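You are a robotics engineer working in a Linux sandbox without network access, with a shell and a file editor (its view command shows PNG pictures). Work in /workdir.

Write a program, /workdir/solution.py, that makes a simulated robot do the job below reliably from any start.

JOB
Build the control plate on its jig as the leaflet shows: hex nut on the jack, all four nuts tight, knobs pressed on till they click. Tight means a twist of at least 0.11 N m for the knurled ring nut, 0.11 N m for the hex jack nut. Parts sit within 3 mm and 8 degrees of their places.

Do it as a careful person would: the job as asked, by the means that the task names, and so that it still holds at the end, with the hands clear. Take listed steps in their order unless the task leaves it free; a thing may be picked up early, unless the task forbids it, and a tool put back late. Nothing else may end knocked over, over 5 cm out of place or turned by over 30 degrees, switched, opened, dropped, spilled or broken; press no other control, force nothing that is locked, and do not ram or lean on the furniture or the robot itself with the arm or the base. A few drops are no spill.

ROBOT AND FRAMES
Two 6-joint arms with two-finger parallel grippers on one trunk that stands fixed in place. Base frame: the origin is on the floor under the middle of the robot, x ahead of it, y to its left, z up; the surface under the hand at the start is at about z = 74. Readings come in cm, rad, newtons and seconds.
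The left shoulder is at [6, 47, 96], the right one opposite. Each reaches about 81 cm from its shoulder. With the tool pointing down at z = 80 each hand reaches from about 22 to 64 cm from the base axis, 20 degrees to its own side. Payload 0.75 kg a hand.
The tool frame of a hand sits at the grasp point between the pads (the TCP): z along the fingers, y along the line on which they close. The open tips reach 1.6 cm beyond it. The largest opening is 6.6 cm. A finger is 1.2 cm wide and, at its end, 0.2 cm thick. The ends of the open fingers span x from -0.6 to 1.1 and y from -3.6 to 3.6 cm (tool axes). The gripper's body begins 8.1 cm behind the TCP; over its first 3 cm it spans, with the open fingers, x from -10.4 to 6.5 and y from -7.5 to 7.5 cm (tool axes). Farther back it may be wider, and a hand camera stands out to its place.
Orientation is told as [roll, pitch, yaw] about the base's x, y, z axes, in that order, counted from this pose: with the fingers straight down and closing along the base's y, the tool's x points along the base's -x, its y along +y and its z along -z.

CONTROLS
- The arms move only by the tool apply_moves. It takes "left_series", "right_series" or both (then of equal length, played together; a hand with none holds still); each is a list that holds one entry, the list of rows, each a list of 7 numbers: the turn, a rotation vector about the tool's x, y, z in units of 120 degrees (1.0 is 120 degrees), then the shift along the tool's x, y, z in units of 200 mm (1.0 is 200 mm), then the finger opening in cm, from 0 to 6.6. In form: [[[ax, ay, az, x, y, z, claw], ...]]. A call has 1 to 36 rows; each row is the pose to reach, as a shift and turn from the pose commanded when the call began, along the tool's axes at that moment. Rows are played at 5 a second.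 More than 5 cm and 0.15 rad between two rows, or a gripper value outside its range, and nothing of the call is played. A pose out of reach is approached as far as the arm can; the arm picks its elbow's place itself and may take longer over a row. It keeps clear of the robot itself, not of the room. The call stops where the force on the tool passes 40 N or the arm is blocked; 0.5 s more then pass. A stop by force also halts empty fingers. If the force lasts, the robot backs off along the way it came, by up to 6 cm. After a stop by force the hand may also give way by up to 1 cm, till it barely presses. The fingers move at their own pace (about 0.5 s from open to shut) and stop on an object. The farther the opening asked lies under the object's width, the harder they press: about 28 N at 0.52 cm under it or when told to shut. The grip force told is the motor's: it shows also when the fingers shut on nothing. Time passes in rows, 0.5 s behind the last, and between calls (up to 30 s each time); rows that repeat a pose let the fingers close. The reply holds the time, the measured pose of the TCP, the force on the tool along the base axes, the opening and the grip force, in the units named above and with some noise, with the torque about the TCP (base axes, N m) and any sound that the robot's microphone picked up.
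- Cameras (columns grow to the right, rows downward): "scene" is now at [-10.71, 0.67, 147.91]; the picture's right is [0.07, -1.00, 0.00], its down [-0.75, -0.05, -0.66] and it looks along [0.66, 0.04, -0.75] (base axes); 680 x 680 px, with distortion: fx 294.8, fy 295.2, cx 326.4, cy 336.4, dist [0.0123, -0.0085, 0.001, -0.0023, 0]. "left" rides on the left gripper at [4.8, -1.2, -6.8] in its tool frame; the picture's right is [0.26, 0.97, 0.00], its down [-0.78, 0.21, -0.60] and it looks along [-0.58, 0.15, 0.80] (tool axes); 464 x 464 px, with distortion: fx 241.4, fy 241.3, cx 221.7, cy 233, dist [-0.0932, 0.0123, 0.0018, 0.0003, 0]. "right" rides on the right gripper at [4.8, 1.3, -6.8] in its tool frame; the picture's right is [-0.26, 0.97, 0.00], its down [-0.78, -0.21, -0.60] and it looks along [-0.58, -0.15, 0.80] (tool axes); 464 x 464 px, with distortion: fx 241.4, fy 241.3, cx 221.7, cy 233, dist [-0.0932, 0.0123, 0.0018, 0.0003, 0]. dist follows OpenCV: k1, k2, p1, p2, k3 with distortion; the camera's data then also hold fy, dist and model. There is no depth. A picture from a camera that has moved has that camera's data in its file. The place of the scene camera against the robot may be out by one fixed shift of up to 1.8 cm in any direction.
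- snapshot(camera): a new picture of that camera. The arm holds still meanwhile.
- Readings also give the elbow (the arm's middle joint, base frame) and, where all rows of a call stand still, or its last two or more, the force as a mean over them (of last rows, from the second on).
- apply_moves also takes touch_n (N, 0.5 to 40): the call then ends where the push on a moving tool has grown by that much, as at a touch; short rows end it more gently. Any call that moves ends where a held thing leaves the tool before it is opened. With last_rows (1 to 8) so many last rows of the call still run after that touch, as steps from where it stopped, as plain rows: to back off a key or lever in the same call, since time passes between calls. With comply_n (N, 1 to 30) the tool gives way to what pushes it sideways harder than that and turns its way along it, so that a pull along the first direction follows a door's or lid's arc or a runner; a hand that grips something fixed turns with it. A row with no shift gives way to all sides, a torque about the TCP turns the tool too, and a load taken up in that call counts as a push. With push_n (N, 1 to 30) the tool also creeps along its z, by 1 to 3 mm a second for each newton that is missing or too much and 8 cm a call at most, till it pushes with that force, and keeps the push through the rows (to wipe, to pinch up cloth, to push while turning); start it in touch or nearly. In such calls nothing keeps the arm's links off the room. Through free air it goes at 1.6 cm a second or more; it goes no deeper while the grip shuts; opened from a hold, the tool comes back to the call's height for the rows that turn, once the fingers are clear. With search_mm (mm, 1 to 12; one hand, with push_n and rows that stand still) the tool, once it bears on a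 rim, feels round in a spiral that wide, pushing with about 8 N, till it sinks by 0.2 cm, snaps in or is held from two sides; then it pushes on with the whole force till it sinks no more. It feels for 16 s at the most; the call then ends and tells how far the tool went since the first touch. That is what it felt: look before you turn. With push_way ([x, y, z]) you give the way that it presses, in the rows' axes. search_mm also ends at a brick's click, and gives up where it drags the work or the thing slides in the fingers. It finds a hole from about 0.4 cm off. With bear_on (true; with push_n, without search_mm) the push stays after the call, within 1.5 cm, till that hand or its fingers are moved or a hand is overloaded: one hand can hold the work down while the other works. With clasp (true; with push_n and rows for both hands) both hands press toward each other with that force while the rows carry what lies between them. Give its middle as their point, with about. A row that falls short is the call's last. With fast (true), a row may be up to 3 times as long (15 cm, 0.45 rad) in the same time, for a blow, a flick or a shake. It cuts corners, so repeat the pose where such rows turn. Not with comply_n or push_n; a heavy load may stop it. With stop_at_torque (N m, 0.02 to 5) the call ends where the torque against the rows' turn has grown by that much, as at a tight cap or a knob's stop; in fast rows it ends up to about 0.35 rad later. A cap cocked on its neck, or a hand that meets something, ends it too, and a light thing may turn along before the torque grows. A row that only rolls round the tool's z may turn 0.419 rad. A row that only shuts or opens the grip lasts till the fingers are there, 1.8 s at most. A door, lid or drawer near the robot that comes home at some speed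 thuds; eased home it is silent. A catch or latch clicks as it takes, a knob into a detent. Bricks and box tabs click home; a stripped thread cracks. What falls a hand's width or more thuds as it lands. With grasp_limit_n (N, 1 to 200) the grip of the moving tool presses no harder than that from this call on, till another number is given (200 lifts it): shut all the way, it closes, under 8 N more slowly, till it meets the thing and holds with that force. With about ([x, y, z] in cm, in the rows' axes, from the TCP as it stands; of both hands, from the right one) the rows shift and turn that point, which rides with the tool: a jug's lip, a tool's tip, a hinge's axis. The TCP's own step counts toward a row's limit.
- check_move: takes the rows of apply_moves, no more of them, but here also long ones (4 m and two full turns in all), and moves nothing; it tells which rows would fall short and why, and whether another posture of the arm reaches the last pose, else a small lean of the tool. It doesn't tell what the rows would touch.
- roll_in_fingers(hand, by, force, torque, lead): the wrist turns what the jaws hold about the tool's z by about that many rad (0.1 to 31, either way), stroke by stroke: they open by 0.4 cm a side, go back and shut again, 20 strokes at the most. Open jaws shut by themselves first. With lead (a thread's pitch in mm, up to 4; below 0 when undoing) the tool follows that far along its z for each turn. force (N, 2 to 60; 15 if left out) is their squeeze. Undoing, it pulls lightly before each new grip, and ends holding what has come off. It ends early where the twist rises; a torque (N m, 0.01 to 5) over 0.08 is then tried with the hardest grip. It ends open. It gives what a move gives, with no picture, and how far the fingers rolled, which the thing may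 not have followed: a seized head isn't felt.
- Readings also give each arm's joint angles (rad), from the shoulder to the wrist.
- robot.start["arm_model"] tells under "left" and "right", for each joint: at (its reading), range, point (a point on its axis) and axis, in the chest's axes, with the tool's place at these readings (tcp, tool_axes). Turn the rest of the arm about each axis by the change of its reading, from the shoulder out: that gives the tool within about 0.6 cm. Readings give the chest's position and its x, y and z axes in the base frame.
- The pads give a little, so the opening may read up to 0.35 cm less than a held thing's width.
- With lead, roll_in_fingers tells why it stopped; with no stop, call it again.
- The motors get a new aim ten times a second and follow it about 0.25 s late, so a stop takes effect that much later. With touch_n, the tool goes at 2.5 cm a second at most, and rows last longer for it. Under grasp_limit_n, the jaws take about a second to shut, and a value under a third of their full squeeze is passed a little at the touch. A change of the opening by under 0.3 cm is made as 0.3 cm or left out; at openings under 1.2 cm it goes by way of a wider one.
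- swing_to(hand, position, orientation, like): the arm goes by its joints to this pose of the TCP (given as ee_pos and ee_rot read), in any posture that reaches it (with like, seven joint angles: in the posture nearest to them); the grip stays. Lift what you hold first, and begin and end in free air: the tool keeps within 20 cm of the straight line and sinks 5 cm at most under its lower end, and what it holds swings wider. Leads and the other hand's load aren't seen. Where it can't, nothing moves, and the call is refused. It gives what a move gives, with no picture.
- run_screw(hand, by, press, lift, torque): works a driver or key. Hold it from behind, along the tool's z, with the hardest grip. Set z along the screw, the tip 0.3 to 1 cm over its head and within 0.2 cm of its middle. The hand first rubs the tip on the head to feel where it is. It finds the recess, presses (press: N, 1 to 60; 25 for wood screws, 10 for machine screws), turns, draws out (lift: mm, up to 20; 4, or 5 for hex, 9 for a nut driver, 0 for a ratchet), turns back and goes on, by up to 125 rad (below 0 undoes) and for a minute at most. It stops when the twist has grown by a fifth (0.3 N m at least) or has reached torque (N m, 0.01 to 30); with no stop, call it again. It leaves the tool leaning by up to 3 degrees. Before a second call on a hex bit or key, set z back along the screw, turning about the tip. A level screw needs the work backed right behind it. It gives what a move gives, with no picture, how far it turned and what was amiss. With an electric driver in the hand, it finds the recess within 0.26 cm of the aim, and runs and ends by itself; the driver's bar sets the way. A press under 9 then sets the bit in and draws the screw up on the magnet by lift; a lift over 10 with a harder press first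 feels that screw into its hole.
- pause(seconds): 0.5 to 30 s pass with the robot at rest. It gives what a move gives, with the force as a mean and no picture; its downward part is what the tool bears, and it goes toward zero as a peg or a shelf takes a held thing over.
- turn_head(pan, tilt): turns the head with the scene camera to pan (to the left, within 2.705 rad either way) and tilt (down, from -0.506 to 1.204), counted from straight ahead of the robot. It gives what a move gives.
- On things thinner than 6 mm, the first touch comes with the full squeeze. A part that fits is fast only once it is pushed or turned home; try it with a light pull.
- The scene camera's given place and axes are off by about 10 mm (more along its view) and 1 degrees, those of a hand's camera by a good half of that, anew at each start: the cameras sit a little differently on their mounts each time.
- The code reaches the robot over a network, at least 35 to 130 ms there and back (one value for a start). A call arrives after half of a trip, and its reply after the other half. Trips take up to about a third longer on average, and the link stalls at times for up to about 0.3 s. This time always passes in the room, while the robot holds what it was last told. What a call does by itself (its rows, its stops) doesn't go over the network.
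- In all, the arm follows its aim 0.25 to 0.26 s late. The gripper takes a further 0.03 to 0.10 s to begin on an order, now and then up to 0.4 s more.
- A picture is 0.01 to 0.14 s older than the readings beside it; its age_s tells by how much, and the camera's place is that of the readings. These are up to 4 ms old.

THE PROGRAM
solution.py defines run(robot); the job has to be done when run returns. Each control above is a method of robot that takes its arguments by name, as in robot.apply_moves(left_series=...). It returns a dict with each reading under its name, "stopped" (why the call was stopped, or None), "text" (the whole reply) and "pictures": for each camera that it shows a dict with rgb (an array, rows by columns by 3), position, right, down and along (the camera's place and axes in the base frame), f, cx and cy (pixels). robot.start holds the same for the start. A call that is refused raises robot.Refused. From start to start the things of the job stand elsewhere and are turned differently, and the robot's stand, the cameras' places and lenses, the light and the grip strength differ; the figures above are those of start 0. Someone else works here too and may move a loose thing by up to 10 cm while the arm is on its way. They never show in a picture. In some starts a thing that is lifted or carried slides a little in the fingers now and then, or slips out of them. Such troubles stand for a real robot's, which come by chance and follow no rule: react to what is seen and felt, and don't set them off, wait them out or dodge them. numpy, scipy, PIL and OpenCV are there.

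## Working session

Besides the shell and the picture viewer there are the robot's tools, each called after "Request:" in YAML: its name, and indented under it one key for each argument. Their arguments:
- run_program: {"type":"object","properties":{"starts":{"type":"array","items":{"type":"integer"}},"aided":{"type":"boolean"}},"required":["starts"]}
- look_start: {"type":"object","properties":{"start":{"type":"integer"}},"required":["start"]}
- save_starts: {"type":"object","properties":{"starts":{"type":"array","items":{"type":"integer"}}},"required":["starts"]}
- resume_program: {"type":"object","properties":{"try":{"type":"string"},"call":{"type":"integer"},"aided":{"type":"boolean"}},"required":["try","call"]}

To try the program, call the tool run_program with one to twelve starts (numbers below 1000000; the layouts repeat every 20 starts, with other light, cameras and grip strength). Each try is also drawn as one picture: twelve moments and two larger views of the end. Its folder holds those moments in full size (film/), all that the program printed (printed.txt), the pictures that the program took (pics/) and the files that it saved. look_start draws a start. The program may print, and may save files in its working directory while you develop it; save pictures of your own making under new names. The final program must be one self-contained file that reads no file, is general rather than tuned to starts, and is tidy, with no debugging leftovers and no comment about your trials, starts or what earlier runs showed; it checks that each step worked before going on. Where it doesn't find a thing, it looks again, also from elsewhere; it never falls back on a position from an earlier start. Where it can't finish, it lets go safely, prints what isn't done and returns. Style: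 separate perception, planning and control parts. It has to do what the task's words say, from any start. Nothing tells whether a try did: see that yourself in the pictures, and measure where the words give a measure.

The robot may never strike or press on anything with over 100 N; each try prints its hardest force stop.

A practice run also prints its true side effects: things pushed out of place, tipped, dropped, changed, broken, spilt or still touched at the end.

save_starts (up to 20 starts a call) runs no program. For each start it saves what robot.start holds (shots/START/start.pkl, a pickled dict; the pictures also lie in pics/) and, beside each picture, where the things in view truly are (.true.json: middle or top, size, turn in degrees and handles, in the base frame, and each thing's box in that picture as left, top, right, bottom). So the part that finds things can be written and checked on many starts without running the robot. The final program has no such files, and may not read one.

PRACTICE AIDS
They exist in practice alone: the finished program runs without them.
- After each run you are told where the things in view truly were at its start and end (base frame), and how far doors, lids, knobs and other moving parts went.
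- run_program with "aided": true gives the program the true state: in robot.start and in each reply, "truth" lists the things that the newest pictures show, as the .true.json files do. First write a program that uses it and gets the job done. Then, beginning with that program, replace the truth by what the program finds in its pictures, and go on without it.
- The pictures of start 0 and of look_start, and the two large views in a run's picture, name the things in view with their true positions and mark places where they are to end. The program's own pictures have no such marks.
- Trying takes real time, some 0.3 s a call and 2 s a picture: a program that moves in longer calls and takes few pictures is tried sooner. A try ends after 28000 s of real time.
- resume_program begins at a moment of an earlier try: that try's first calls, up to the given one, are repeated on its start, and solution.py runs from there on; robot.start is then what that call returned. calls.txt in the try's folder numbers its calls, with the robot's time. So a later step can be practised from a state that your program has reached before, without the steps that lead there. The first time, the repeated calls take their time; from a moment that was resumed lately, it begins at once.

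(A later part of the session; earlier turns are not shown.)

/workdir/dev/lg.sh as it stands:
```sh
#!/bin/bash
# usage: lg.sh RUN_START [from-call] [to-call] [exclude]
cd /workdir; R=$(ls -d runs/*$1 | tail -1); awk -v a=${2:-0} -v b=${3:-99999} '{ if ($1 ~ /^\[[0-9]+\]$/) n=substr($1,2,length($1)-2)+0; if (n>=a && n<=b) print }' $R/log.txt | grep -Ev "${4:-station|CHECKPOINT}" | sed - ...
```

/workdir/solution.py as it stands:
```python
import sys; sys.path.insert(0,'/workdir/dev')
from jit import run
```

```bash
cd /workdir; cat src/4_find.py; cat src/6_see.py
```

```text
# ============================================================ perception: finding the station and the parts

def colour_cues(rgb):
    """Logarithms of brightness, redness and blueness."""
    r, g, b = np.moveaxis(np.log(rgb + 6), -1, 0)
    return np.stack([(r + g + b) / 3, r - g, b - g], -1)


def best_oblong(values, cell, half_size, yaws):
    """Where on a grid an oblong holds the highest values against its rim: contrast, index and turn."""
    span = np.arange(-int(16 / cell), int(16 / cell) + 1) * cell
    grid, found = np.stack(np.broadcast_arrays(span[:, None], span, 0), -1), []
    for yaw in yaws:
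        outside = (abs(grid @ turn(UP * yaw))[..., :2] - half_size).max(-1)
        inside, rim = outside < 0, (outside > 0.8) & (outside < 3)
        scores = cv2.filter2D(values, -1, (inside / inside.sum() - 2 * rim / rim.sum()).astype(np.float32))
        found.append((scores.max(), np.unravel_index(scores.argmax(), scores.shape), yaw))
    return max(found)


def find_station(view):
    """Rough pose of the work frame from a picture whose camera is given in the base frame, or None."""
    x, y = np.arange(15, 85, 0.25), np.arange(-55, 55, 0.25)
    points = np.stack(np.broadcast_arrays(x[:, None], y, BENCH_HEIGHT + 1.2), -1)
    pixels = view.pixels(points)
    light, red, blue = np.moveaxis(colour_cues(view.read(view.soft, pixels)), -1, 0)
    inside = ((pixels > 0) & (pixels < view.size)).all(-1)
    bench = inside & (red - blue > 0.3) & (light > np.percentile(light, 50))
    if bench.sum() < 2000:
        return None
    darker, redder = np.median(light[bench]) - light, red - np.median(red[bench])
    walnut = (np.clip(redder / 0.15, 0, 1) * np.clip(darker / 0.3, 0, 1) * inside).astype(np.float32)
    contrast, index, yaw = best_oblong(walnut, 0.25, (3.5, 11.5), deg(np.arange(-40, 41, 4)))
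    if contrast < 0.35:
        return None
    found = upright(points[index] - UP * 1.2, yaw)
    return fit_shape([view], STATION, found, loose(0.7, 0.01, 0.001, 0.05), found[:3, 3], reaches=(3, 3) + FINE).T


# The colour cues of each material against the bench: lit, shaded and, if it shines, glinting.
TONES = {"wood": ((0, 0, 0), (-0.4, 0.01, -0.02)),
         "walnut": ((-0.55, 0.22, 0.12), (-1.2, 0.26, 0.05)),
         "steel": ((0.15, -0.17, 0.31), (-0.25, -0.09, 0.17)),
         "cream": ((0.33, -0.14, 0.22), (-0.25, -0.04, 0.07)),
         "black": ((-0.9, -0.07, 0.16), (-1.3, 0.07, -0.05), (-0.55, -0.16, 0.3)),
         "orange": ((-0.37, 0.27, -0.05), (-0.9, 0.3, -0.15)),
         "brass": ((-0.18, 0.01, -0.25), (-0.5, 0.1, -0.45), (0.15, -0.07, -0.18), (0.35, -0.17, 0.03))}
TONE_NAMES = list(TONES)
CUE_SCALE = np.float32([0.3, 0.06, 0.08])


def paint(view, shape, T):
    """The corner pixel of a patch round a shape, and the index of the tone at each of its pixels, else -1."""
    pixels = view.pixels(carry(T, shape.corners))
    corner = np.clip(pixels.min(0) - 1, -40, view.size).astype(int)
    size = np.clip(pixels.max(0) + 2, corner + 1, view.size + 40).astype(int) - corner
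    patch = np.full(size[::-1], -1, np.int8)
    eye = carry(inverse(T), view.eye)
    for solid in sorted(shape.solids, key=lambda s: -norm(s.middle - eye)):
        mask = fill(patch.shape, view.pixels(carry(T, solid.corners)) - corner)
        if len(shape.solids) == 1 and solid.rims:
            rims = [fill(patch.shape, view.pixels(carry(T, rim)) - corner) for rim, _ in solid.rims]
            mask &= np.sum(rims, axis=0) < 2
        patch[mask] = TONE_NAMES.index(solid.tone)
    return corner, patch


class Colours:
    """How badly each tone fits each pixel of a view, and how odd the pixel is where only known things stand."""

    def __init__(self, view, bodies):
        self.view, cues = view, colour_cues(view.soft)
        self.size = cues.shape[:2]
        self.clear = ~self.covered(view.screens, 9)
        bench = self.clear & (cues[..., 1] - cues[..., 2] > 0.3) & (cues[..., 0] > np.percentile(cues[..., 0], 45))
        middle = np.median(cues[bench], axis=0) if bench.any() else cues.mean((0, 1))
        local = middle.astype(np.float32)
        for reach in ((0.7, 0.16, 0.1), (0.5, 0.06, 0.06)):
            weight = (self.clear & (abs(cues - local) < reach).all(-1)).astype(np.float32)[..., None]
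            small = cv2.resize(np.dstack([cues * weight, weight]), None, fx=0.125, fy=0.125, interpolation=cv2.INTER_AREA)
            small = cv2.GaussianBlur(small, (0, 0), 2.5)
            local = cv2.resize(np.float32((small[..., :3] + 0.01 * middle) / (small[..., 3:] + 0.01)), self.size[::-1])
        cues = (cues - local) / CUE_SCALE
        self.misfit = np.array([np.log1p(np.min([((cues - np.float32(t) / CUE_SCALE) ** 2).sum(-1) for t in tones], 0))
                                for tones in TONES.values()])
        self.clear[[0, -1]] = self.clear[:, [0, -1]] = False
        self.misfit *= self.clear
        self.odd = self.misfit[0].copy()
        self.expect([*bodies, (SCREW_HEADS, np.eye(4))])

    def covered(self, bodies, width, tone=None):
        mask = np.zeros(self.size, np.uint8)
        for shape, T in bodies:
            for solid in shape.solids:
                corners = carry(T, solid.corners)
                if tone in (None, solid.tone):
                    along = np.vstack([corners, carry(T, solid.points[::4])])
                    along = along[(along - self.view.eye) @ self.view.T[:3, 2] > 1]
                    if len(along) > 2:
                        mask |= fill(self.size, self.view.pixels(along))
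        return cv2.dilate(mask, np.ones((width, width), np.uint8)) > 0

    def expect(self, bodies):
        """Count the colours of these bodies as nothing odd."""
        for tone in {solid.tone for shape, _ in bodies for solid in shape.solids} - {"wood"}:
            mask = self.covered(bodies, 5, tone)
            self.odd[mask] = np.minimum(self.odd[mask], np.maximum(self.misfit[TONE_NAMES.index(tone)][mask] - 0.7, 0))

    def spots(self, centre, reach, z):
        """Pixels of odd blobs of a small part's size round a place, the oddest first."""
        span = np.arange(-reach - 2, reach + 2, 0.2)
        points = np.stack(np.broadcast_arrays(centre[0] + span[:, None], centre[1] + span, z), -1)
        pixels = self.view.pixels(points)
        odd = self.view.read(np.minimum(self.odd, 3), pixels)
        blob = cv2.GaussianBlur(odd, (0, 0), 2.5) - cv2.GaussianBlur(odd, (0, 0), 7)
        peaks = (blob == cv2.dilate(blob, np.ones((9, 9), np.uint8))) & (blob > 0.3)
        peaks &= ((pixels > 8) & (pixels < self.view.size - 8)).all(-1) & (norm(points - self.view.eye, axis=-1) < 46)
        peaks &= (norm(points[..., :2] - centre[:2], axis=-1) < reach) & on_bench(points)
        peaks &= cv2.GaussianBlur(odd, (0, 0), 10) < 1.35
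        return pixels[peaks][np.argsort(-blob[peaks])][:24]

    def match(self, shape, T, radius):
        """The pose at the same height that explains most oddness: oddness explained, share explained, pose."""
        corner, patch = paint(self.view, shape, T)
        pivot = carry(T, shape.middle)
        scale = self.view.focal[0] / norm(pivot - self.view.eye)
        rim = int(0.35 * scale + 1.5)
        patch = np.pad(patch, rim, constant_values=-1)
        near = cv2.dilate((patch >= 0).astype(np.uint8), np.ones((2 * rim + 1,) * 2, np.uint8)) > 0
        stride = max(1, int(0.17 * scale + 0.5))
        rows, columns = np.array(np.nonzero(near[::stride, ::stride])) * stride
        tones, rows, columns = patch[rows, columns], rows + corner[1] - rim, columns + corner[0] - rim
        if (tones >= 0).sum() < 6:
            return 0.0, 0.0, T
        grid = np.arange(-int(radius * scale / stride), int(radius * scale / stride) + 1) * stride
        shifts = np.stack(np.meshgrid(grid, grid), -1).reshape(-1, 2)
        index = np.clip(rows + shifts[:, 1:], 0, self.size[0] - 1) * self.size[1] \
            + np.clip(columns + shifts[:, :1], 0, self.size[1] - 1)
        inside = index[:, tones >= 0]
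        gain = (self.odd.take(inside) - self.misfit.take(inside + tones[tones >= 0].astype(int) * self.odd.size)).sum(1)
        best = gain.argmax()
        odd = self.odd.take(index[best]).sum() + 0.2 * len(tones)
        moved = self.view.ground((self.view.pixels(pivot) + shifts[best])[None], pivot[2])[0]
        return gain[best] * (stride / scale) ** 2, gain[best] / odd, shifted(T, moved - pivot)

    def vouch(self, part, others):
        """Where a part would change the colour: the share of that area that has its colour, and the area."""
        corner, patch = paint(self.view, *part.body)
        scale = self.view.focal[0] / norm(part.middle - self.view.eye)
        stride = max(1, int(np.sqrt((patch >= 0).sum() / 500)))
        pixels = np.argwhere(patch[::stride, ::stride] >= 0)[:, ::-1] * stride + corner
        pixels = pixels[((pixels >= 0) & (pixels < self.view.size)).all(1)]
        pixels = pixels[self.clear[pixels[:, 1], pixels[:, 0]]]
        if not len(pixels):
            return 0.0, 0.0
        ends = self.view.eye + 80 * self.view.rays(pixels)
        with_it, without = (first_tones(self.view.eye, ends, bodies) for bodies in (others + [part.body], others))
        columns, rows = pixels.T
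        votes = (self.misfit[with_it, rows, columns] < self.misfit[without, rows, columns])[with_it != without]
        return votes.sum() / max(1, len(votes)), len(votes) * (stride / scale) ** 2


def first_tones(eye, ends, bodies):
    """The index of the tone that is met first on each way from the eye to an end."""
    nearest, tones = np.full(len(ends), np.inf), np.zeros(len(ends), int)
    for shape, T in bodies:
        back = inverse(T)
        for solid, entry in zip(shape.solids, shape.entries(carry(back, eye), carry(back, ends))):
            tones[entry < nearest] = TONE_NAMES.index(solid.tone)
            nearest = np.minimum(nearest, entry)
    return tones


def on_bench(points):
    return (points[..., 0] > BENCH[0]) & (points[..., 0] < BENCH[1])


class Supports:
    """The level tops on which a loose part may rest."""

    def __init__(self, bodies):
        self.relief = Relief(bodies)
        heights, counts = np.unique(self.relief.grid.round(2), return_counts=True)
        self.levels = [float(z) for z in heights[counts * Relief.CELL ** 2 > 12]]

    def bears(self, point, z):
        return (abs(self.relief.at(point + level(circle(0.7, sides=8), 0)) - z) < 0.03).sum() >= 3

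    def admits(self, shape, T):
        """Whether a shape has room in this pose."""
        points = carry(T, shape.middle + (np.vstack([shape.corners, shape.middle]) - shape.middle) * [0.65, 0.65, 1])
        return (points[:, 2] > self.relief.at(points) - 0.3).all()


def best_rests(colours, supports, pixel, kind):
    """The matches of the ways in which a part of a kind may rest at a pixel."""
    view, shape, matches = colours.view, kind.shape, []
    for z in supports.levels:
        point = view.ground(pixel[None], z + shape.middle[2])[0]
        if not supports.bears(point, z):
            continue
        tries = [colours.match(shape, upright(point, yaw) @ pose(-shape.middle), 1.1)
                 for yaw in np.arange(0, kind.period or 0.1, deg(45))]
        tries.sort(key=lambda match: -match[0])
        for best in tries[:2]:
            if kind.period and best[1] > 0 and best[0] > 0.7 * tries[0][0]:
                pivot = carry(best[2], shape.middle)
                best = max([best] + [colours.match(shape, twist(np.r_[0, 0, 0, UP * yaw], pivot) @ best[2], 0.35)
                                     for yaw in deg([-15, 15])], key=lambda match: match[0])
            if supports.admits(shape, best[2]):
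                matches.append(best)
        if kind is JACK:
            matches.append(colours.match(shape, tries[0][2] @ upright((0, 0, 0), np.pi / 2), 0.35))
    if kind in RINGS:
        point = view.ground(pixel[None], PEG_TOP)[0]
        peg = min(PEGS, key=lambda p: norm(p - point))
        if norm(peg - point) < 2.5:
            for rest, period in ((np.eye(4), kind.period), (LEANING, 2 * np.pi)):
                poses = [upright(peg, yaw) @ rest for yaw in np.arange(0, period or 0.1, deg(15))]
                poses = [T for T in poses if norm(view.ground(pixel[None], T[2, 3])[0] - T[:3, 3]) < 1.2]
                matches += sorted((colours.match(shape, T, 0.2) for T in poses), key=lambda match: -match[0])[:1]
    return matches


def refit(view, part, spread, others=(), reaches=WIDE, swing=0.0, shift=0):
    """A part fitted to the edges in a view, sought up to shift pixels away and turned by up to swing."""
    shape = part.kind.shape
    start = swing_onto(view, shape, part.T, shift, others=others) if shift else None
    fit = fit_shape([view], shape, part.T, spread, part.middle, others, reaches, start)
    index = view.visible(shape, fit.T, others) if swing and part.kind.period else ()
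    if len(index) > 6:
        def crispness(T):
            _, pixels, normals, weight = view.trace(shape, T, index)
            return view.crispness(pixels, normals) @ weight

        yaw = max(np.arange(-swing, swing + 0.01, 0.03), key=lambda yaw: crispness(fit.T @ upright((0, 0, 0), yaw)))
        if abs(yaw) > 0.025:
            start = fit.T @ upright((0, 0, 0), yaw)
            turned = part.T @ upright((0, 0, 0), yaw_of(inverse(part.T) @ start))
            fit = max(fit, fit_shape([view], shape, turned, spread, part.middle, others, start=start), key=lambda f: f.score)
    return Part(part.kind, fit.T, fit.score, norm(fit.T[:3, 3] - view.eye))


def settled(relief, T):
    """The pose in which the plate rests on a relief when it is lowered from a pose."""
    x, y = np.linspace(-1.7, 1.7, 18), np.linspace(-8.6, 8.6, 60)
    points = carry(T, np.stack(np.broadcast_arrays(x[:, None], y, 0), -1).reshape(-1, 3))[:, :2]
    planes = ConvexHull(np.vstack([level(points, relief.at(points)), level(points, -1)])).equations
    planes = planes[planes[:, 2] > 0.3]
    heights = -(planes[:, :2] @ T[:2, 3] + planes[:, 3]) / planes[:, 2]
    return pose([*T[:2, 3], heights.min()], turn(np.cross(UP, planes[heights.argmin(), :3])) @ turn(UP * yaw_of(T)))


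def find_plate(view, centre, reach, bodies):
    """The plate, in a list, if a view shows it loose round a place."""
    colours, relief, parts = Colours(view, bodies), Relief(bodies), []
    steel = np.clip(colours.odd - colours.misfit[TONE_NAMES.index("steel")], 0, 1)
    span = np.arange(-reach - 10, reach + 10, 0.3)
    for z in (0.4, 1.9, 4):
        points = np.stack(np.broadcast_arrays(centre[0] + span[:, None], centre[1] + span, z), -1)
        values = view.read(steel, view.pixels(points)) * on_bench(points + 2 * X_AXIS)
        contrast, index, yaw = best_oblong(values, 0.3, (1.7, 9.0), deg(np.arange(-90, 90, 4)))
        if contrast > 0.25:
            part = Part(PLATE, upright(points[index], yaw))
            for _ in range(2):
                rest = settled(relief, part.T)
                rest[:3, 3] = view.ground(view.pixels(part.T[:3, 3])[None], rest[2, 3])[0]
                part = refit(view, Part(PLATE, rest), loose(0.4, 0.1, 0.03, 0.04), bodies, (6, 5) + WIDE, shift=10)
            note('plate', z, contrast, part.score, part.T[:3, 3], np.degrees(turn_vector(part.T[:3, :3])), settled(relief, part.T)[2, 3])
            parts.append(part)
    parts = [part for part in parts if part.score > 0.66 and on_bench(part.middle)]
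    return sorted(parts, key=lambda part: -part.score)[:1]


def find_parts(view, kinds, centre, reach, bodies):
    """The loose parts of some kinds that a view shows round a place, beside the known bodies."""
    colours, supports, parts = Colours(view, bodies), Supports(bodies), []
    for pixel in colours.spots(centre, reach, 1.0):
        x, y = np.rint(pixel).astype(int)
        half = int(view.focal[0] / norm(view.ground(pixel[None], 1.0) - view.eye)) + 1
        if colours.odd[max(y - half, 0):y + half, max(x - half, 0):x + half].mean() < 0.35:
            continue
        matches = [(gain, Part(kind, T)) for kind in kinds
                   for gain, share, T in best_rests(colours, supports, pixel, kind) if share > 0.1]
        matches.sort(key=lambda match: -match[0])
        fits = []
        for gain, part in matches[:4]:
            if gain >= 0.6 * matches[0][0]:
                tilt = 0.002 if tilt_of(part.T) < 0.01 else 0.08
                others = bodies + [other.body for other in parts]
                part = refit(view, part, loose(0.25, 0.01 + tilt, tilt, 0.2), others, (3, 2) + FINE, 0.42)
                gain, share, _ = colours.match(*part.body, 0)
                if gain > 0 and (part.T[2, 3] > 0.8 or supports.admits(*part.body)):
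                    fits.append((gain * part.score ** 2, share, part))
        if fits:
            _, share, part = max(fits, key=lambda fit: fit[0])
            in_view = view.sees(carry(part.T, part.kind.shape.corners[::2]), margin=0.1).mean()
            least = 0.47 if part.kind is not KNOB else KNOB.outline if share > 0.37 else 0.53
            if part.score > least and (share + part.score) * in_view > 0.6:
                parts.append(part)
                colours.expect([part.body])
    return parts


def odd_places(views, kind, centre, reach, bodies):
    """Points round a place where several views show a kind's colours that no known body explains, the best first."""
    span, heights = np.arange(-reach, reach + 0.01, 0.3), np.array([0.2, 0.55, 0.9, 1.3])
    grid = np.stack(np.broadcast_arrays(centre[0] + span[:, None], centre[1] + span, 0), -1).reshape(-1, 3)
    grid = grid[on_bench(grid)]
    points = (grid[:, None] + UP * (Relief(bodies).at(grid)[:, None] + heights)[..., None]).reshape(-1, 3)
    tone, values = TONE_NAMES.index(kind.shape.solids[0].tone), []
    for view in views:
        colours, blur = Colours(view, bodies), 0.35 * view.focal[0] / norm(centre - view.eye)
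        evidence = cv2.GaussianBlur(np.clip(colours.odd - colours.misfit[tone], 0, 1), (0, 0), blur)
        values.append(view.read(evidence, view.pixels(points).reshape(len(grid), -1, 2)).ravel())
    likely = np.sort(values, axis=0)[-2] > 0.1
    points, values = points[likely], np.array(values)[:, likely]
    seen = np.array([view.sees(points, bodies, 0.3) for view in views])
    scores = np.exp((np.log(values + 0.02) * seen).sum(0) / np.maximum(seen.sum(0), 1)) * (seen.sum(0) > 1)
    places = []
    while len(places) < 3 and scores.max(initial=0) > 0.15:
        places.append(points[scores.argmax()])
        note('odd', kind.name, places[-1], scores.max())
        scores[norm(points - places[-1], axis=1) < 2] = 0
    return places


@functools.cache
def attitudes(kind):
    """All the ways round in which a kind of part looks different, coarsely."""
    return [turn(UP * heading) @ turn(Y_AXIS * tilt) @ turn(UP * spin)
            for tilt in deg(np.arange(0, 91 if kind in RINGS else 181, 22.5))
            for heading in np.linspace(0, 2 * np.pi, 1 + int(14 * np.sin(tilt)), endpoint=False)
            for spin in np.arange(0, kind.period or 0.1, deg(30 if kind is HEX_NUT else 45))]


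def find_fallen(views, kind, point, bodies):
    """The part that several views show at a point, whichever way up it lies, or None."""
    shape, core, palettes = kind.shape, kind.core, [Colours(view, bodies) for view in views]

    def placed(R):
        matches = [colours.match(shape, pose(point - R @ core, R), 0.8) for colours in palettes]
        sights = [unit(carry(T, core) - view.eye) for view, (_, _, T) in zip(views, matches)]
        across = [np.eye(3) - np.outer(sight, sight) for sight in sights]
        middle = np.linalg.solve(sum(across) + 0.05 * np.eye(3),
                                 sum(A @ view.eye for A, view in zip(across, views)) + 0.05 * point)
        return sum(gain for gain, _, _ in matches), Part(kind, pose(middle - R @ core, R))

    def fitted(part, doubt, reaches):
        fit = fit_shape(views, shape, part.T, loose(doubt, doubt, 0.15, 0.15), carry(part.T, core), bodies, reaches)
        points = carry(fit.T, shape.points[::2])
        heights = np.min([points[:, 2]] + [other.distance(carry(inverse(T), points)) for other, T in bodies], axis=0)
        part = Part(kind, fit.T, fit.score * (heights > -0.15).mean())
        shares, areas = np.array([colours.vouch(part, bodies) for colours in palettes]).T
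        return part.score + shares @ areas / max(areas.sum(), 1.0), part

    def best(count, rated):
        return [part for _, part in sorted(rated, key=lambda pair: -pair[0])[:count]]

    parts = best(40, map(placed, attitudes(kind)))
    parts = best(8, (fitted(part, 0.3, (8, 6, 5, 4, 3, 2)) for part in parts))
    rating, part = max((fitted(part, 0.15, WIDE) for part in parts), key=lambda pair: pair[0])
    note('fallen', kind.name, rating - part.score, part.score, part.middle, np.degrees(tilt_of(part.T)))
    for view in views: SHOW(view, [part], f'fallen{views.index(view)}')
    if rating - part.score < 0.6 or part.score < kind.outline + 0.05:
        return None
    if kind in RINGS and part.T[2, 2] < 0:
        part.T = part.T @ twist(np.r_[0, 0, 0, X_AXIS * np.pi], core)
    part.fallen = True
    return part


# ============================================================ perception: the arms' true places, and what lies where

def sight_fingers(arm, view):
    """Refine the camera's mount from the outline of the fingers."""
    cal = arm.cal
    ends = Shape([Solid(carry(T, shape.solids[0].corners), step=0.12)
                  for shape, T in fingers_at(np.eye(4), view.opening)])
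    view.T, view.screens = cal.mount.copy(), []
    front = np.vstack([np.einsum("nkj,nj->nk", s.normals, view.eye - s.points) > 0 for s in ends.solids])
    keep = (front[:, 0] != front[:, 1]) & (ends.points[:, 2] > -1.8)
    spread = cal.spread[12:, 12:] + cal.SIGHTING
    starts = [np.eye(4)]
    if spread[:3, :3].trace() > 0.2 ** 2:
        sight, index = unit(TIP - view.eye), np.flatnonzero(keep)
        starts = []
        for depth in (-0.9, -0.45, 0, 0.45, 0.9):
            T = pose(sight * depth)
            shift, _ = best_shift(view, *view.trace(ends, T, index)[1:], 40)
            tip = carry(T, TIP)
            starts.append(shifted(T, view.eye + view.rays(view.pixels(tip) + shift)[0] * norm(tip - view.eye) - tip))
    fit = max((fit_shape([view], ends, np.eye(4), spread, view.eye, reaches=WIDE, start=T, keep=keep) for T in starts),
              key=lambda f: f.score)
    if fit.score > 0.6:
        cal.learn_mount(inverse(fit.T) @ view.T, fit.information / 4)
    arm.locate(view)


def sight_station(arm, view, others=()):
    """Refine the calibration from the jig and the peg board, if the view shows them."""
    cal = arm.cal
    index = view.visible(STATION, np.eye(4), others)
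    if len(index) < 60:
        return
    pivot = STATION.points[index].mean(0)
    doubt = cal.doubt(view.q, pivot)
    points, _, normals, _ = view.trace(STATION, np.eye(4), index)
    J = view.leverage(points, normals, pivot)
    blur = np.sqrt(np.percentile(((J @ doubt) * J).sum(1), 80))
    start = None
    if blur > 1.5:
        sight = unit(pivot - view.eye)
        roll = 2.5 * np.sqrt(sight @ doubt[3:, 3:] @ sight)
        rolls = np.linspace(-roll, roll, 2 * int(roll / 0.03) + 1) if roll > 0.03 else (0,)
        start = swing_onto(view, STATION, np.eye(4), min(3 * blur, 50), rolls, others)
    reaches = (6, 5, 4) + WIDE if blur > 3 else WIDE if blur > 0.7 else FINE
    fit = fit_shape([view], STATION, np.eye(4), doubt * 2, pivot, others, reaches, start)
    if fit.score > 0.55 and fit.amount > 40:
        # Undo the pull of the prior, so that the filter does not count it twice.
        step = untwist(fit.T, pivot)
        information = fit.information / 4
        step += np.linalg.solve(fit.information + 1e-3 * np.eye(6), np.linalg.solve(doubt * 2, step))
        cal.learn_camera(view.q, inverse(twist(step, pivot)) @ view.T, information, pivot)
        arm.locate(view)
        view.placed = True
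    note('station', arm.side, blur, fit.score, fit.amount, untwist(fit.T, pivot))


def sight_held(view, kind, grip, others):
    """The pose in the tool frame of a part that is held, where it was or where it has slid to, and its score."""
    frame, down = np.kron(np.eye(2), view.tool[:3, :3]), -view.tool[2, :3]

    def fit(handicap, spread, drop=0.0, x=0.0, pitch=0.0):
        part = Part(kind, view.tool @ twist(np.r_[down * drop + X_AXIS * x, 0, pitch, 0], TIP) @ grip)
        part = refit(view, part, frame @ np.diag(np.square(spread)) @ frame.T, others)
        return part.score - handicap, part

    slid, swung = (0.08, 0.05, 0.2, 0.02, 0.03, 0.08), (0.3, 0.05, 0.2, 0.03, 0.15, 0.08)
    drops, doubt = np.arange(0, kind.slide, 0.35), 0.09 if kind in TALL_PARTS else 0.04
    fits = [fit(0, (0.06, 0.04, 0.03, 0.015, 0.02, 0.03))]
    fits += [fit(handicap, spread, drop) for handicap, spread in ((0.03, slid), (doubt, swung)) for drop in drops]
    if max(part.score for _, part in fits) < 0.55:
        fits += [fit(doubt, swung, *guess)
                 for guess in itertools.product(drops[::2], (-0.6, -0.3, 0, 0.3, 0.6), (-0.4, 0, 0.4))]
    _, best = max(fits, key=lambda fit: fit[0])
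    note('held', kind.name, fits[0][1].score, best.score, untwist(inverse(grip) @ inverse(view.tool) @ best.T, np.zeros(3)))
    SHOW(view, [best], 'held')
    return inverse(view.tool) @ best.T, best.score


SEATED, ASKEW, MISSING, HIDDEN = "seated", "askew", "missing", "hidden"
MOST_YAW = deg(6.5)


def sits_nearly(step, part):
    return norm(part.T[:2, 3] - (0, step.y)) < 0.5 and tilt_of(part.T) < deg(20)


def sits_right(step, part):
    x, y, z = part.T[:3, 3] - step.pose(step.rest)[:3, 3]
    yaw = abs(wrap(yaw_of(part.T), 2 * np.pi if part.kind is POT else np.pi)) * (part.kind in (POT, JACK, PLATE))
    return np.hypot(x, y) < 0.25 and z < step.slack and tilt_of(part.T) < step.tilt and yaw < MOST_YAW


def sight_step(colours, step, expected, others, closely):
    """What a view tells of a step's part on the jig, and the part as it is seen."""
    view, kind = colours.view, step.kind
    share, area = colours.vouch(expected, others)
    if area < 0.3:
        return HIDDEN, expected
    if not closely:
        return SEATED if share > 0.35 else MISSING, expected
    lifts = (0, step.release + 0.15 - step.rest) if kind in (PLATE, WASHER) else (0,)
    starts = [step.pose(step.rest + lift, yaw_of(expected.T) * (kind is HEX_NUT)) for lift in lifts]
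    starts += [expected.T] * (not np.allclose(expected.T, starts[0]))
    spread = loose(0.06, 0.08, 0.03, 0.12) if kind in (POT, JACK) else loose(0.08, 0.15, 0.05, 0.08)
    swing = {POT: 0.3, JACK: 0.15, HEX_NUT: 0.54}.get(kind, 0)
    part = max((refit(view, Part(kind, T), spread, others, swing=swing) for T in starts), key=lambda part: part.score)
    share = max(share, colours.vouch(part, others)[0])
    verdict = MISSING if share < 0.45 else SEATED if sits_right(step, part) and part.score > kind.outline else ASKEW
    note('sight', kind.name, step.y, verdict, share, area, part.score, part.T[:3, 3], np.degrees(tilt_of(part.T)), np.degrees(yaw_of(part.T)))
    SHOW(view, [part], 'sight')
    return verdict, part


class Bench:
    """What is known to lie where."""

    def __init__(self):
        self.loose, self.built = [], {}     # parts on the bench; parts on the jig by their steps

    def all(self, kind):
        return [part for part in self.loose if part.kind is kind]

    def near(self, kind, point):
        return [part for part in self.all(kind) if norm(part.middle - point) < 2]

    def bodies(self, *without):
        return [part.body for part in [*self.built.values(), *self.loose] if part not in without]

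    def take_in(self, view, kinds, centre, reach):
        """Bring the loose parts of some kinds up to date from a view round a place."""
        sought = [part for part in self.loose if part.kind in kinds and not part.fallen]
        known = FIXTURES + self.bodies(*sought)
        found = find_plate(view, centre, reach, known) if PLATE in kinds else find_parts(view, kinds, centre, reach, known)
        for old in sought:
            distance = norm(old.middle - view.eye)
            rivals = [new for new in found if norm(new.middle - old.middle) < 1.4 or new.kind is PLATE]
            if rivals and old.distance and distance > 1.4 * old.distance:
                found = [new for new in found if new not in rivals]
            elif rivals or distance < 24 and norm((old.middle - centre)[:2]) < reach / 2:
                self.loose.remove(old)
        self.loose += found
        note('found', centre, [(p.kind.name, p.T[:3, 3].round(1).tolist(), round(np.degrees(yaw_of(p.T))), round(np.degrees(tilt_of(p.T))), round(float(p.score), 2)) for p in found])
        SHOW(view, found, 'found', False)

    def take_in_fallen(self, views, kind, point):
        """Bring the loose part at a point up to date from several views; gives it, if it is there."""
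        sought = self.near(kind, point)
        known = FIXTURES + self.bodies(*sought)
        found = find_fallen(views, kind, point, known)
        self.loose = [part for part in self.loose if part not in sought or not (found or part.fallen)]
        self.loose += [found] if found else []
        return found
```

```bash
cd /workdir; printf "import sys; sys.path.insert(0,'/workdir/dev')\nfrom main import run\n" > solution.py; cat dev/main.py; cat dev/tr.py; cat dev/t46.py; cat dev/jit.py; cat dev/assemble.py; cat dev/head.txt
```

```text
from harness import *
import traceback,json,sys
cv2.setNumThreads(1)
def shown(view,parts,tag,crop=True):
    items=[(p.kind.shape,p.T,(0,255,0)) for p in parts]
    if crop and parts[0].kind is not PLATE: im=overlay(view,items,3,parts[0].middle,70 if parts[0].kind in RINGS else 90); im=cv2.resize(im,(420,420),interpolation=cv2.INTER_AREA)
    else: im=overlay(view,items,1)
    cv2.putText(im,f'{core.CALLS[0]} {tag}',(4,30),0,.55,(0,255,255),2); cv2.imwrite(f'o{core.CALLS[0]:04d}_{tag}.jpg',im,[1,88])
    B=JOB[0].bench
    d=dict(T=view.T,tool=view.tool,opening=view.opening,parts=[(p.kind.name,p.T) for p in parts],bodies=[(p.kind.name,p.T) for p in B.built.values()],loose=[(p.kind.name,p.T) for p in B.loose],focal=view.focal,centre=view.centre,lens=view.lens,png=cv2.imencode('.png',view.rgb)[1])
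    pickle.dump(d,open(f'v{core.CALLS[0]:04d}_{tag}.pkl','wb'))
KINDS={k.name:k for k in RINGS+TALL_PARTS+(PLATE,)}
ALL=[s for st in STAGES for s in st]
def kind_of(n): return KINDS[n]
def step_of(i): return ALL[i]
core.Kind.__reduce__=lambda s:(kind_of,(s.name,))
core.Step.__reduce__=lambda s:(step_of,(ALL.index(s),))
JOB=[None]; TR=[None]; STOP=[None]; T0=time.time()
class Enough(Exception): pass
def check(job,task,step):
    for a in job.hands.arms: a.reply={k:v for k,v in a.reply.items() if k!='pictures'}
    pickle.dump((core.CALLS[0],job),open(f'ck{core.CALLS[0]:04d}.pkl','wb')); note('TASK',task,step.kind.name,step.y,'t',TIME[0],'cpu',round(time.process_time()),'real',round(time.time()-T0))
    if STOP[0] and STOP[0](task,step): raise Enough()
TIME=[0]
_take=Arm.take
def take(s,reply):
    _take(s,reply); TIME[0]=reply.get('time_s')
    if TR[0] and hasattr(s,'order'):
        names=[];f=sys._getframe(1)
        while f and len(names)<4: names.append(f.f_code.co_name); f=f.f_back
        pickle.dump(dict(n=core.CALLS[0],side=s.side,who=names,q=s.q,order=s.order.copy(),tip=s.tip,force=s.force,moment=s.moment,opening=s.opening,used=s.play_used.copy(),lag=s.lag.copy(),t=TIME[0],stopped=reply.get('stopped')),TR[0]); TR[0].flush()
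Arm.take=take
def start(robot,path=None):
    robot=begin(robot); core.SHOWN[0]=shown; core.CHECKS[0]=check; TR[0]=open('trace.pkl','wb')
    if path:
        job=load(path); job.robot=job.hands.robot=robot
        if not hasattr(job,'troubles'): job.troubles=collections.Counter()
        for a in job.hands.arms: a.robot=robot
    else: job=Job(robot)
    JOB[0]=job
    return job
def run(robot):
    path=None; s=os.getcwd().split('start')[-1]
    if robot.start['time_s']>0: path=json.load(open('/workdir/dev/resume.json'))[s]
    job=start(robot,path)
    import opts
    STOP[0]=lambda task,step: opts.stop(int(s),task,step,job)
    try:
        if not path: job.set_up()
        opts.before(int(s),job)
        job.build(); job.audit(); job.withdraw(); note('DONE'); print('DONE',core.CALLS[0],'calls',list(job.shortcomings())); opts.after(int(s),job)
    except Enough: note('ENOUGH'); opts.after(int(s),job)
    except Exception as e:
        note('FAILED',traceback.format_exc()); print('FAILED',repr(e))
import sys,pickle,glob,numpy as np
np.set_printoptions(precision=0,suppress=True,linewidth=220)
R=sorted(glob.glob(f'/workdir/runs/*{sys.argv[1]}'))[-1]; a,b=int(sys.argv[2]),int(sys.argv[3])
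f=open(R+'/trace.pkl','rb'); last=None
def I(v): return '['+' '.join(f'{x:4.0f}' for x in v)+']'
while True:
    try: d=pickle.load(f)
    except EOFError: break
    if a<=d['n']<=b and last is not None and last['side']==d['side']:
        print(d['n'],'/'.join(d['who'][1:3])[:18].ljust(18),'tip',' '.join(f'{x:6.2f}' for x in d['tip']),'do',I((d['order']-last['order'])[:5]*1e3),'dq',I((d['q']-last['q'])[:5]*1e3),'lag',I((d['q']-d['order'])[:5]*1e3),'u',I(d['used'][:3]*10),'F',I(d['force']),f"{d['opening']:.2f}",'STOP' if d['stopped'] else '')
    if d['n']==b: print('lagmodel',d['lag']*1e3,'q',np.round(d['q']*1000))
    last=d
import pickle,glob,numpy as np,sys
rows=[]
for R in sorted(glob.glob('/workdir/runs/'+sys.argv[1]+'_start*')):
    f=open(R+'/trace.pkl','rb'); L=[]
    while True:
        try: L.append(pickle.load(f))
        except EOFError: break
    for i in range(2,len(L)-1):
        d=L[i]
        if d['who'][1:3]==['follow','turn_nut'] and L[i-1]['who'][1]=='clamp':
            c=L[i-1]; p=L[i-2]; n=L[i+1]
            sway=abs(d['order'][0]-c['order'][0])>0.03
            rows.append((int(R.split('start')[-1]),c['order'][2],sway,p['tip'][2],c['tip'][2]-p['tip'][2],d['tip'][2]-c['tip'][2],n['tip'][2]-d['tip'][2],(c['q']-c['order'])[1]*1e3,(d['q']-d['order'])[1]*1e3,c['lag'][0,1]*1e3,bool(d['stopped']),d['opening']))
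r=np.array(rows,float)
def st(x): return f'{x.mean():6.2f}±{x.std():.2f} max {x.max():5.2f}'
for sway in (0,1):
  for a,b in ((0.3,0.42),(0.42,0.5),(0.5,0.65),(0.65,0.9),(0.9,2)):
    s=r[(r[:,1]>=a)&(r[:,1]<b)&(r[:,2]==sway)&(r[:,10]==0)]
    if len(s): print(f'sway {sway} bend {a}-{b} n={len(s):3d} clamp {st(s[:,4])} stroke {st(s[:,5])} open {st(s[:,6])} lagS {st(s[:,7])} end {s[:,8].mean():.0f} model {s[:,9].mean():.0f}',sorted(set(s[:,0].astype(int).tolist())))
s=r[(r[:,10]==0)&(r[:,1]<0.5)]
for a in range(-10,35,5):
    t=s[(s[:,7]>=a)&(s[:,7]<a+5)]
    if len(t): print(a,len(t),st(t[:,5]))
from harness import *
def run(robot):
    robot=begin(robot)
    arm=Arm(robot,'right')
    np.set_printoptions(precision=0,suppress=True,linewidth=200)
    def show(tag):
        r=arm.reply; J=np.array(r['right_joint angles'])[[0,1,3,4,5,6]]
        o=arm.order*[1,1,1,1,1,1]+[0,1.377,0.196,0,0,0]
        print(tag.ljust(9),'z %.2f'%r['right_ee_pos'][2],'J',np.round(J*1e3).astype(int).tolist(),'lag',np.round((J-o)*1e3).astype(int).tolist())
    q=np.array([0.75,-0.3,0.39,0,np.pi/2+0.3-0.39,0]); arm.swing(q); show('swung')
    E=np.eye(6)
    for name,j,a in (('pitch',4,.015),('shoulder',1,.012),('forearm',3,.015),('waist',0,.01),('roll',5,.1),('pitch5',4,.005),('pitch40',4,.04)):
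        arm.swing(q); show('swung')
        for i in range(10):
            arm.play([arm.order+E[j]*a*(-1)**i]*2); show(name)
    arm.swing(q); show('swung')
    for i in range(14):
        arm.play([arm.order+E[4]*0.004]*2); show('ramp')
    arm.swing(q); show('swung')
    for i in range(14):
        arm.play([arm.order+E[1]*0.004]*2); show('rampS')
    arm.swing(q); show('swung')
    for i in range(10):
        o=arm.order+E[4]*.015*(-1)**i
        arm.play([o,o+E[5]*.1,o-E[5]*.1,o+E[5]*.1,o,o]); show('pitch+r')
    for i in range(10):
        arm.swing(q+E[4]*.015*(i%2)); show('swingP')
import re,glob,sys
head=open('/workdir/dev/head.txt').read()
body=''.join(open(f).read() for f in sorted(glob.glob('/workdir/src/[1-9]*.py')))
body=''.join(l for l in body.splitlines(True) if not re.match(r'\s*(note|SHOW|CHECK|TEXT)\(',l))
body=re.sub(r'\n{4,}','\n\n\n',body)
body=re.sub(r'\n+(# =====)',r'\n\n\n\1',body)
out=sys.argv[1] if len(sys.argv)>1 else '/workdir/final.py'
open(out,'w').write(head+body.rstrip()+'\n'); compile(open(out).read(),out,'exec'); print(len((head+body).splitlines()),'lines; long:',sum(len(l)>120 for l in body.splitlines()))
"""Builds the control plate on its jig: pots, jack, plate, washers, nuts and knobs, in the leaflet's order.

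Perception fits models of the station and the parts to the pictures of the hand cameras, and keeps each arm
calibrated against the jig. Planning chooses grasps, ways and strokes. Control moves the soft arms, feels for
touches, clicks and twist, and checks each step before the next. Lengths are in cm, angles in rad.
"""
```

```bash
cd /workdir; python3 dev/t46.py 045; python3 dev/tr.py 045_start188 760 815; bash dev/lg.sh 045_start188 755 815 station
```

```text
sway 0 bend 0.3-0.42 n= 40 clamp  -0.00±0.04 max  0.14 stroke  -0.04±0.06 max  0.25 open  -0.02±0.12 max  0.51 lagS  10.96±6.19 max 21.48 end 13 model 13 [181, 182, 184, 188, 189, 197, 199]
sway 0 bend 0.42-0.5 n= 47 clamp  -0.01±0.05 max  0.26 stroke  -0.01±0.13 max  0.64 open  -0.04±0.08 max  0.38 lagS  10.96±9.34 max 46.88 end 12 model 12 [181, 182, 184, 186, 188, 189, 197, 199]
sway 0 bend 0.5-0.65 n= 17 clamp  -0.02±0.06 max  0.16 stroke  -0.04±0.07 max  0.11 open  -0.03±0.08 max  0.19 lagS  10.47±5.40 max 16.86 end 11 model 14 [186, 189, 190, 199]
sway 0 bend 0.65-0.9 n= 90 clamp  -0.01±0.02 max  0.06 stroke  -0.03±0.03 max  0.04 open  -0.04±0.03 max  0.03 lagS   6.93±3.58 max 18.52 end 7 model 7 [181, 182, 184, 185, 186, 188, 189, 190, 193, 197, 199]
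sway 0 bend 0.9-2 n=101 clamp  -0.01±0.02 max  0.03 stroke  -0.04±0.02 max  0.01 open  -0.03±0.02 max  0.01 lagS   3.78±2.46 max 10.52 end 4 model 6 [181, 184, 185, 186, 189, 190, 193, 197, 199]
sway 1 bend 0.3-0.42 n= 67 clamp   0.02±0.07 max  0.27 stroke   0.00±0.09 max  0.33 open  -0.03±0.17 max  0.39 lagS  11.74±4.71 max 21.01 end 13 model 15 [182, 184]
-10 1  -0.04±0.00 max -0.04
-5 4  -0.06±0.03 max -0.02
0 14  -0.03±0.03 max  0.02
5 48  -0.03±0.03 max  0.03
10 50  -0.01±0.07 max  0.33
15 26  -0.03±0.09 max  0.25
20 8   0.07±0.14 max  0.33
25 1  -0.02±0.00 max -0.02
760 nudge/glide        tip   0.01   1.89   3.82 do [   0    4   -0    3   -4] dq [   0   -1    9    0  -12] lag [   1   30   -6   -2    6] u [   0   10   10] F [   8   -9    0] 2.57 
761 nudge/glide        tip   0.01   1.87   3.75 do [   0    3   -0    3   -2] dq [  -0    2   -2   -0   -0] lag [   1   29   -7   -4    8] u [   0   10   10] F [   5   -6    1] 2.57 
762 nudge/glide        tip   0.09   1.93   3.86 do [   0    1    0    3   -0] dq [   0   -1   -2    4    3] lag [   1   27  -10   -4   11] u [   1   10   10] F [  -1    1    2] 2.57 
763 nudge/glide        tip   0.12   1.89   3.97 do [  -0    3    0   -5   -1] dq [  -0    3   -9   -0    6] lag [   1   26  -19    2   18] u [   0   10   10] F [ -14   16    0] 2.57 
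764 nudge/glide        tip  -0.04   2.04   3.77 do [  -0    3    0   -1    7] dq [   0    4   -2   -1    9] lag [   1   27  -20    2   20] u [   0   10   10] F [ -12   16    0] 2.57 
765 nudge/glide        tip   0.09   1.76   3.62 do [  -0    2   -0   -0  -14] dq [   0    0    5   -5  -20] lag [   1   26  -16   -3   14] u [   0   10   10] F [   2   -4    2] 2.57 
766 steady/take_nut    tip   0.08   1.78   3.48 do [   0  -12    0    0    0] dq [  -0   -2    8    2   -7] lag [   1   36   -8   -1    7] u [   0    0   10] F [   1   -2   -1] 2.57 
767 follow/move        tip  -0.00   2.22   3.31 do [   7   -8    3   -8   11] dq [   6   -3   11   -7    7] lag [  -0   41    1   -1    2] u [  10   10   10] F [  -3    3   -1] 2.57 
768 follow/move        tip  -0.04   2.10   3.71 do [  -7   -5   -2    5    2] dq [  -2   -0  -13    0   13] lag [   5   46  -10   -6   13] u [   0   10   10] F [   5   -4   -2] 2.57 
769 nudge/glide        tip  -0.11   1.91   3.60 do [  -0    0   -0   -6   -9] dq [  -3    3   -2    1   -5] lag [   1   48  -12    1   17] u [   0   10   10] F [   5   -6   -2] 2.57 
770 nudge/glide        tip   0.02   1.88   3.64 do [   0    0   -0    9   -4] dq [   1   -3    4    2   -7] lag [   2   46   -8   -7   13] u [   0   10   10] F [  -8    8   -2] 2.57 
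771 steady/take_nut    tip   0.14   1.84   3.50 do [   0  -12    0    0    0] dq [  -0   -3   11    3  -16] lag [   1   55    3   -3   -3] u [   0    0   10] F [  15  -18   -3] 2.57 
772 clamp/take_nut     tip   0.05   1.85   3.53 do [   0    5    1    0    0] dq [  -1   -5    9   -0   -4] lag [   0   44   11   -3   -7] u [   0   10   10] F [  14  -16   -0] 1.56 
773 follow/turn_nut    tip  -0.06   2.06   4.03 do [   0    0    0   -8  -28] dq [  -0   -3  -11   -3   -6] lag [   0   41   -0    2   16] u [   0   10   10] F [  -8   10   -2] 1.56 
774 follow/turn_nut    tip   0.25   2.01   4.00 do [   0    0    0   -2   19] dq [  -1    3   -4   -5   21] lag [  -1   44   -5   -1   18] u [   0   10   10] F [   0   -1    1] 1.56 
775 follow/turn_nut    tip   0.31   1.90   4.07 do [   0    0    0    2    2] dq [   0   -2    2    2   -3] lag [  -0   42   -3   -1   13] u [   0   10   10] F [ -10   12   -3] 1.56 
776 steady/screw_down  tip   0.54   1.65   4.35 do [   0  -12    0    0    0] dq [  -0    0  -10    1   -4] lag [  -1   54  -12    0    9] u [   0    0   10] F [   6   -6   -1] 2.57 
778 follow/take_nut    tip  -0.13   2.86   4.31 do [   0    0    0   17   29] dq [   1    1   -2   18   30] lag [   0   55  -14    1   11] u [   0    0   10] F [  -5    6   -3] 2.57 
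779 follow/take_nut    tip  -0.33   1.64   4.23 do [   0    0    0  -29  -10] dq [  -0   -1    6  -27  -14] lag [  -0   54   -8    2    8] u [   0    0   10] F [  10  -12   -2] 2.57 
780 follow/take_nut    tip  -0.19   1.58   4.21 do [   0    0    0    0   -5] dq [   1   -2    6   -4   -7] lag [   1   51   -3   -2    6] u [   0    0   10] F [   0   -2   -3] 2.57 
781 nudge/glide        tip   0.35   1.94   4.23 do [   5    8    0   22   -1] dq [   4    2   -4   18   -0] lag [   0   45   -7   -6    6] u [  10   10   10] F [   6   -7    0] 2.57 
782 nudge/glide        tip   0.19   2.07   4.24 do [  -0    5    0  -12    9] dq [   0   -1    1   -2   10] lag [   1   39   -6    4    8] u [   9   10   10] F [   4   -5   -0] 2.57 
783 nudge/glide        tip   0.07   1.84   4.26 do [  -0    6   -0   -7  -13] dq [  -0   -0    0  -11   -5] lag [   1   33   -6   -1   15] u [   9   10   10] F [  -4    4    1] 2.57 
784 nudge/glide        tip   0.44   1.78   4.25 do [   0    6    0    7   -2] dq [   1   -0    1    8  -14] lag [   2   27   -5    0    4] u [   9   10   10] F [   5   -5    1] 2.57 
785 nudge/glide        tip   0.01   1.89   4.06 do [  -0    6    0  -10   15] dq [  -1    2    3  -10   12] lag [   2   23   -2    1    0] u [   9   10   10] F [   1   -1    1] 2.57 
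786 nudge/glide        tip   0.08   1.98   4.05 do [   0    4   -0    8  -10] dq [   0    1   -1    4    1] lag [   2   20   -3   -4   12] u [   9   10   10] F [  -9   10    2] 2.57 
787 nudge/glide        tip   0.16   1.89   3.87 do [  -0    4   -0   -0   -5] dq [  -0    6   -6    1   -3] lag [   2   23   -9   -3   14] u [   9   10   10] F [ -13   15    1] 2.57 
788 nudge/glide        tip   0.23   1.79   3.76 do [  -0    3    0   -4   -0] dq [  -0    1    2    1   -9] lag [   1   20   -7    2    5] u [   9   10   10] F [   1   -0    2] 2.57 
789 steady/take_nut    tip   0.15   1.79   3.64 do [   0  -12    0    0    0] dq [   0    1    3   -3   -1] lag [   1   33   -5   -1    4] u [   9    0   10] F [   8  -10    0] 2.57 
790 clamp/take_nut     tip   0.16   1.80   3.90 do [   0    3    1    0    0] dq [   0   -3   -2    0    5] lag [   1   27   -8   -1    9] u [   9   10   10] F [ -13   14   -1] 1.56 
791 follow/turn_nut    tip  -0.24   2.23   3.88 do [   0    0    0   -8   -6] dq [  -1    0   -0   -5   -5] lag [   1   27   -8    1   10] u [   9   10   10] F [  -3    2    0] 1.56 
792 follow/turn_nut    tip   0.23   2.15   3.55 do [   0    0    0    3   15] dq [  -0    2    8   -3    0] lag [   1   29   -1   -5   -5] u [   9   10   10] F [   6   -6    2] 1.56 
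793 follow/turn_nut    tip   0.23   2.09   3.53 do [   0    0    0    1    1] dq [   0    1   -1    3    2] lag [   1   29   -2   -3   -3] u [   9   10   10] F [  10  -11    2] 1.56 
794 steady/screw_down  tip   0.21   2.19   3.74 do [   0  -12    0    0    0] dq [  -0    0   -8    2   13] lag [   1   42   -9   -1   11] u [   9    0   10] F [ -10   10   -2] 2.57 
795 follow/take_nut    tip  -0.07   2.05   4.04 do [   0    0    0   -6  -25] dq [  -0   -2   -5   -8  -21] lag [   0   39  -14   -3   15] u [   9    0   10] F [ -11   12   -1] 2.57 
796 follow/take_nut    tip   0.00   2.28   3.38 do [   0    0    0   24   24] dq [   0    2   18   26   11] lag [   1   41    4   -1    2] u [   9    0   10] F [  -8    9   -2] 2.57 
797 follow/take_nut    tip   0.09   2.22   3.45 do [   0    0    0   -8    5] dq [  -0   -1   -1   -3    1] lag [   1   41    3    4   -2] u [   9    0   10] F [  11  -13   -1] 2.57 
798 follow/move        tip   0.32   1.60   4.58 do [  -4    2  -26   -1    3] dq [  -3   -3  -33   -3   13] lag [   3   36   -4    1    8] u [   0   10    0] F [  -4    5   -2] 2.57 
799 nudge/glide        tip   0.19   1.87   4.72 do [   0    9    0    6   17] dq [  -0    1   -7    4   21] lag [   2   28  -11   -0   12] u [   0   10    0] F [ -12   14    0] 2.57 
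800 nudge/glide        tip   0.28   1.68   4.46 do [  -0   10    0   -4   -9] dq [  -1    2    4   -1  -16] lag [   2   20   -6    3    4] u [   0   10    0] F [   2   -3    2] 2.57 
801 nudge/glide        tip   0.05   1.96   4.11 do [   0    8    0    5   13] dq [  -0    5    1    2   11] lag [   1   17   -5   -1    3] u [   0   10    0] F [   6   -6    2] 2.57 
802 nudge/glide        tip   0.02   1.99   3.68 do [   0    4   -0    1  -12] dq [   1   10   -5   -2    0] lag [   2   23  -11   -4   14] u [   0   10    0] F [ -12   13    1] 2.57 
803 steady/take_nut    tip   0.08   1.97   3.38 do [   0  -12    0    0    0] dq [  -0   -1   13    1  -17] lag [   2   34    2   -2   -3] u [   0    0    0] F [   4   -4   -1] 2.57 
804 follow/move        tip   0.05   2.14   3.44 do [   6  -23   17   -7   -9] dq [   4   -1   -0   -5    8] lag [  -0   56  -15   -0   14] u [  10    0   10] F [  -7    7   -3] 2.57 
805 follow/move        tip  -0.01   2.06   3.31 do [  -6   -5    3    5   -2] dq [  -3    1    3    4   -5] lag [   2   62  -15   -1   11] u [   0    0   10] F [   3   -2   -4] 2.57 
806 follow/move        tip  -0.04   2.09   3.28 do [   0    9    2   -4   -0] dq [   0   -6   12   -1   -8] lag [   3   47   -5    2    3] u [   0   10   10] F [   6   -7   -2] 2.57 
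807 follow/move        tip  -0.05   2.06   3.55 do [   0   -5   -2    0    2] dq [   0   -3   -3   -3    5] lag [   3   49   -5   -1    6] u [   0   10   10] F [   5   -6   -2] 2.57 
808 nudge/glide        tip   0.10   1.88   3.59 do [   0    0   -0    4   -9] dq [  -0   -2    2    1  -11] lag [   3   47   -3   -4    4] u [   0   10   10] F [  12  -13   -2] 2.57 
809 steady/take_nut    tip   0.16   1.90   3.60 do [   0  -12    0    0    0] dq [  -0   -1    3    3   -3] lag [   2   58   -1   -1    1] u [   0    0   10] F [  15  -17   -3] 2.57 
810 clamp/take_nut     tip   0.12   1.87   3.61 do [   0    6    1    0    0] dq [  -0   -5    9   -2   -7] lag [   2   47    7   -2   -6] u [   0   10   10] F [  15  -18    0] 1.56 
811 follow/turn_nut    tip   0.07   1.98   4.25 do [   0    0    0   -7  -29] dq [  -0   -1  -20   -3   -3] lag [   2   46  -12    1   19] u [   0   10   10] F [  10  -10    5] 1.56 
812 follow/turn_nut    tip   0.16   1.99   4.17 do [   0    0    0   -4   20] dq [  -1   -6   15  -12   10] lag [   0   40    2   -7   10] u [   0   10   10] F [ -11   13   -2] 1.56 STOP
813 steady/screw_down  tip   0.23   1.98   4.21 do [  -0   -8    3   -7    6] dq [  -0    2   -4    2    2] lag [   0   49   -5    2    6] u [   5    5    5] F [ -10   12   -1] 2.57 
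815 follow/take_nut    tip   0.05   2.16   4.09 do [   0    0    0   28   -9] dq [  -0   -2    8   24  -21] lag [   0   47    3   -2   -6] u [   5    5    5] F [   2   -2   -1] 2.57 
lagmodel [[-2. 46. -8. -2.  1. -3.]
 [ 3. 49.  6.  2.  8.  2.]] q [-861. -279.  438.   13. 1366. -461.]
[756] glide 7 [-0.077 -0.01 0.176]
[757] poised [3.444 3.424] 0.092
[765] glide 8 [-0.044 0.173 -0. ]
[766] poised [3.475 3.482] 0.157
[770] glide 4 [0.02 0.051 -0.021]
[771] poised [3.493 3.502] 0.133
[772] regrip 0.030 1.560 [0.055 1.849 3.53 ]
[775] stroke [True, 0.07] 0.000 5.200 5.203 False [0.05 0.11 0.02] [0.312 1.896 4.069] [-10.3 11.9 -2.9] 1.560 -0.003
[777] nut 31.205 0.548 [0.082 2.083 3.423] 1.230 -0.004
[788] glide 8 [-0.126 0.148 -0.136]
[789] poised [3.635 3.627] 0.154
[790] regrip 0.260 1.560 [0.157 1.796 3.897]
[793] stroke [True, 0.07] 0.000 5.200 5.203 False [0.15 0.15 0.03] [0.234 2.089 3.532] [10.1 -10.9 2.3] 1.560 -0.002
[802] glide 5 [0.087 -0.057 -0.064]
[803] poised [3.381 3.38 ] 0.044
[808] glide 5 [0.006 0.051 0.026]
[809] poised [3.599 3.605] 0.064
[810] regrip 0.009 1.560 [0.119 1.871 3.613]
[812] TEXT left stopped in row 7 (left hand): the torque grew by the amount asked; the commanded pose is now the measured one ["left joints allow a turn about the tool's z of: [0.873, -5.061]", 'stopp
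[812] stroke [True, 0.07] 0.000 5.200 4.649 True [-0.07 -0.13 -0.07] [0.164 1.987 4.167] [-10.9 13.3 -1.6] 1.560 -0.001
[814] nut 41.057 0.480 [0.131 2.023 3.526] 0.662 0.001
```

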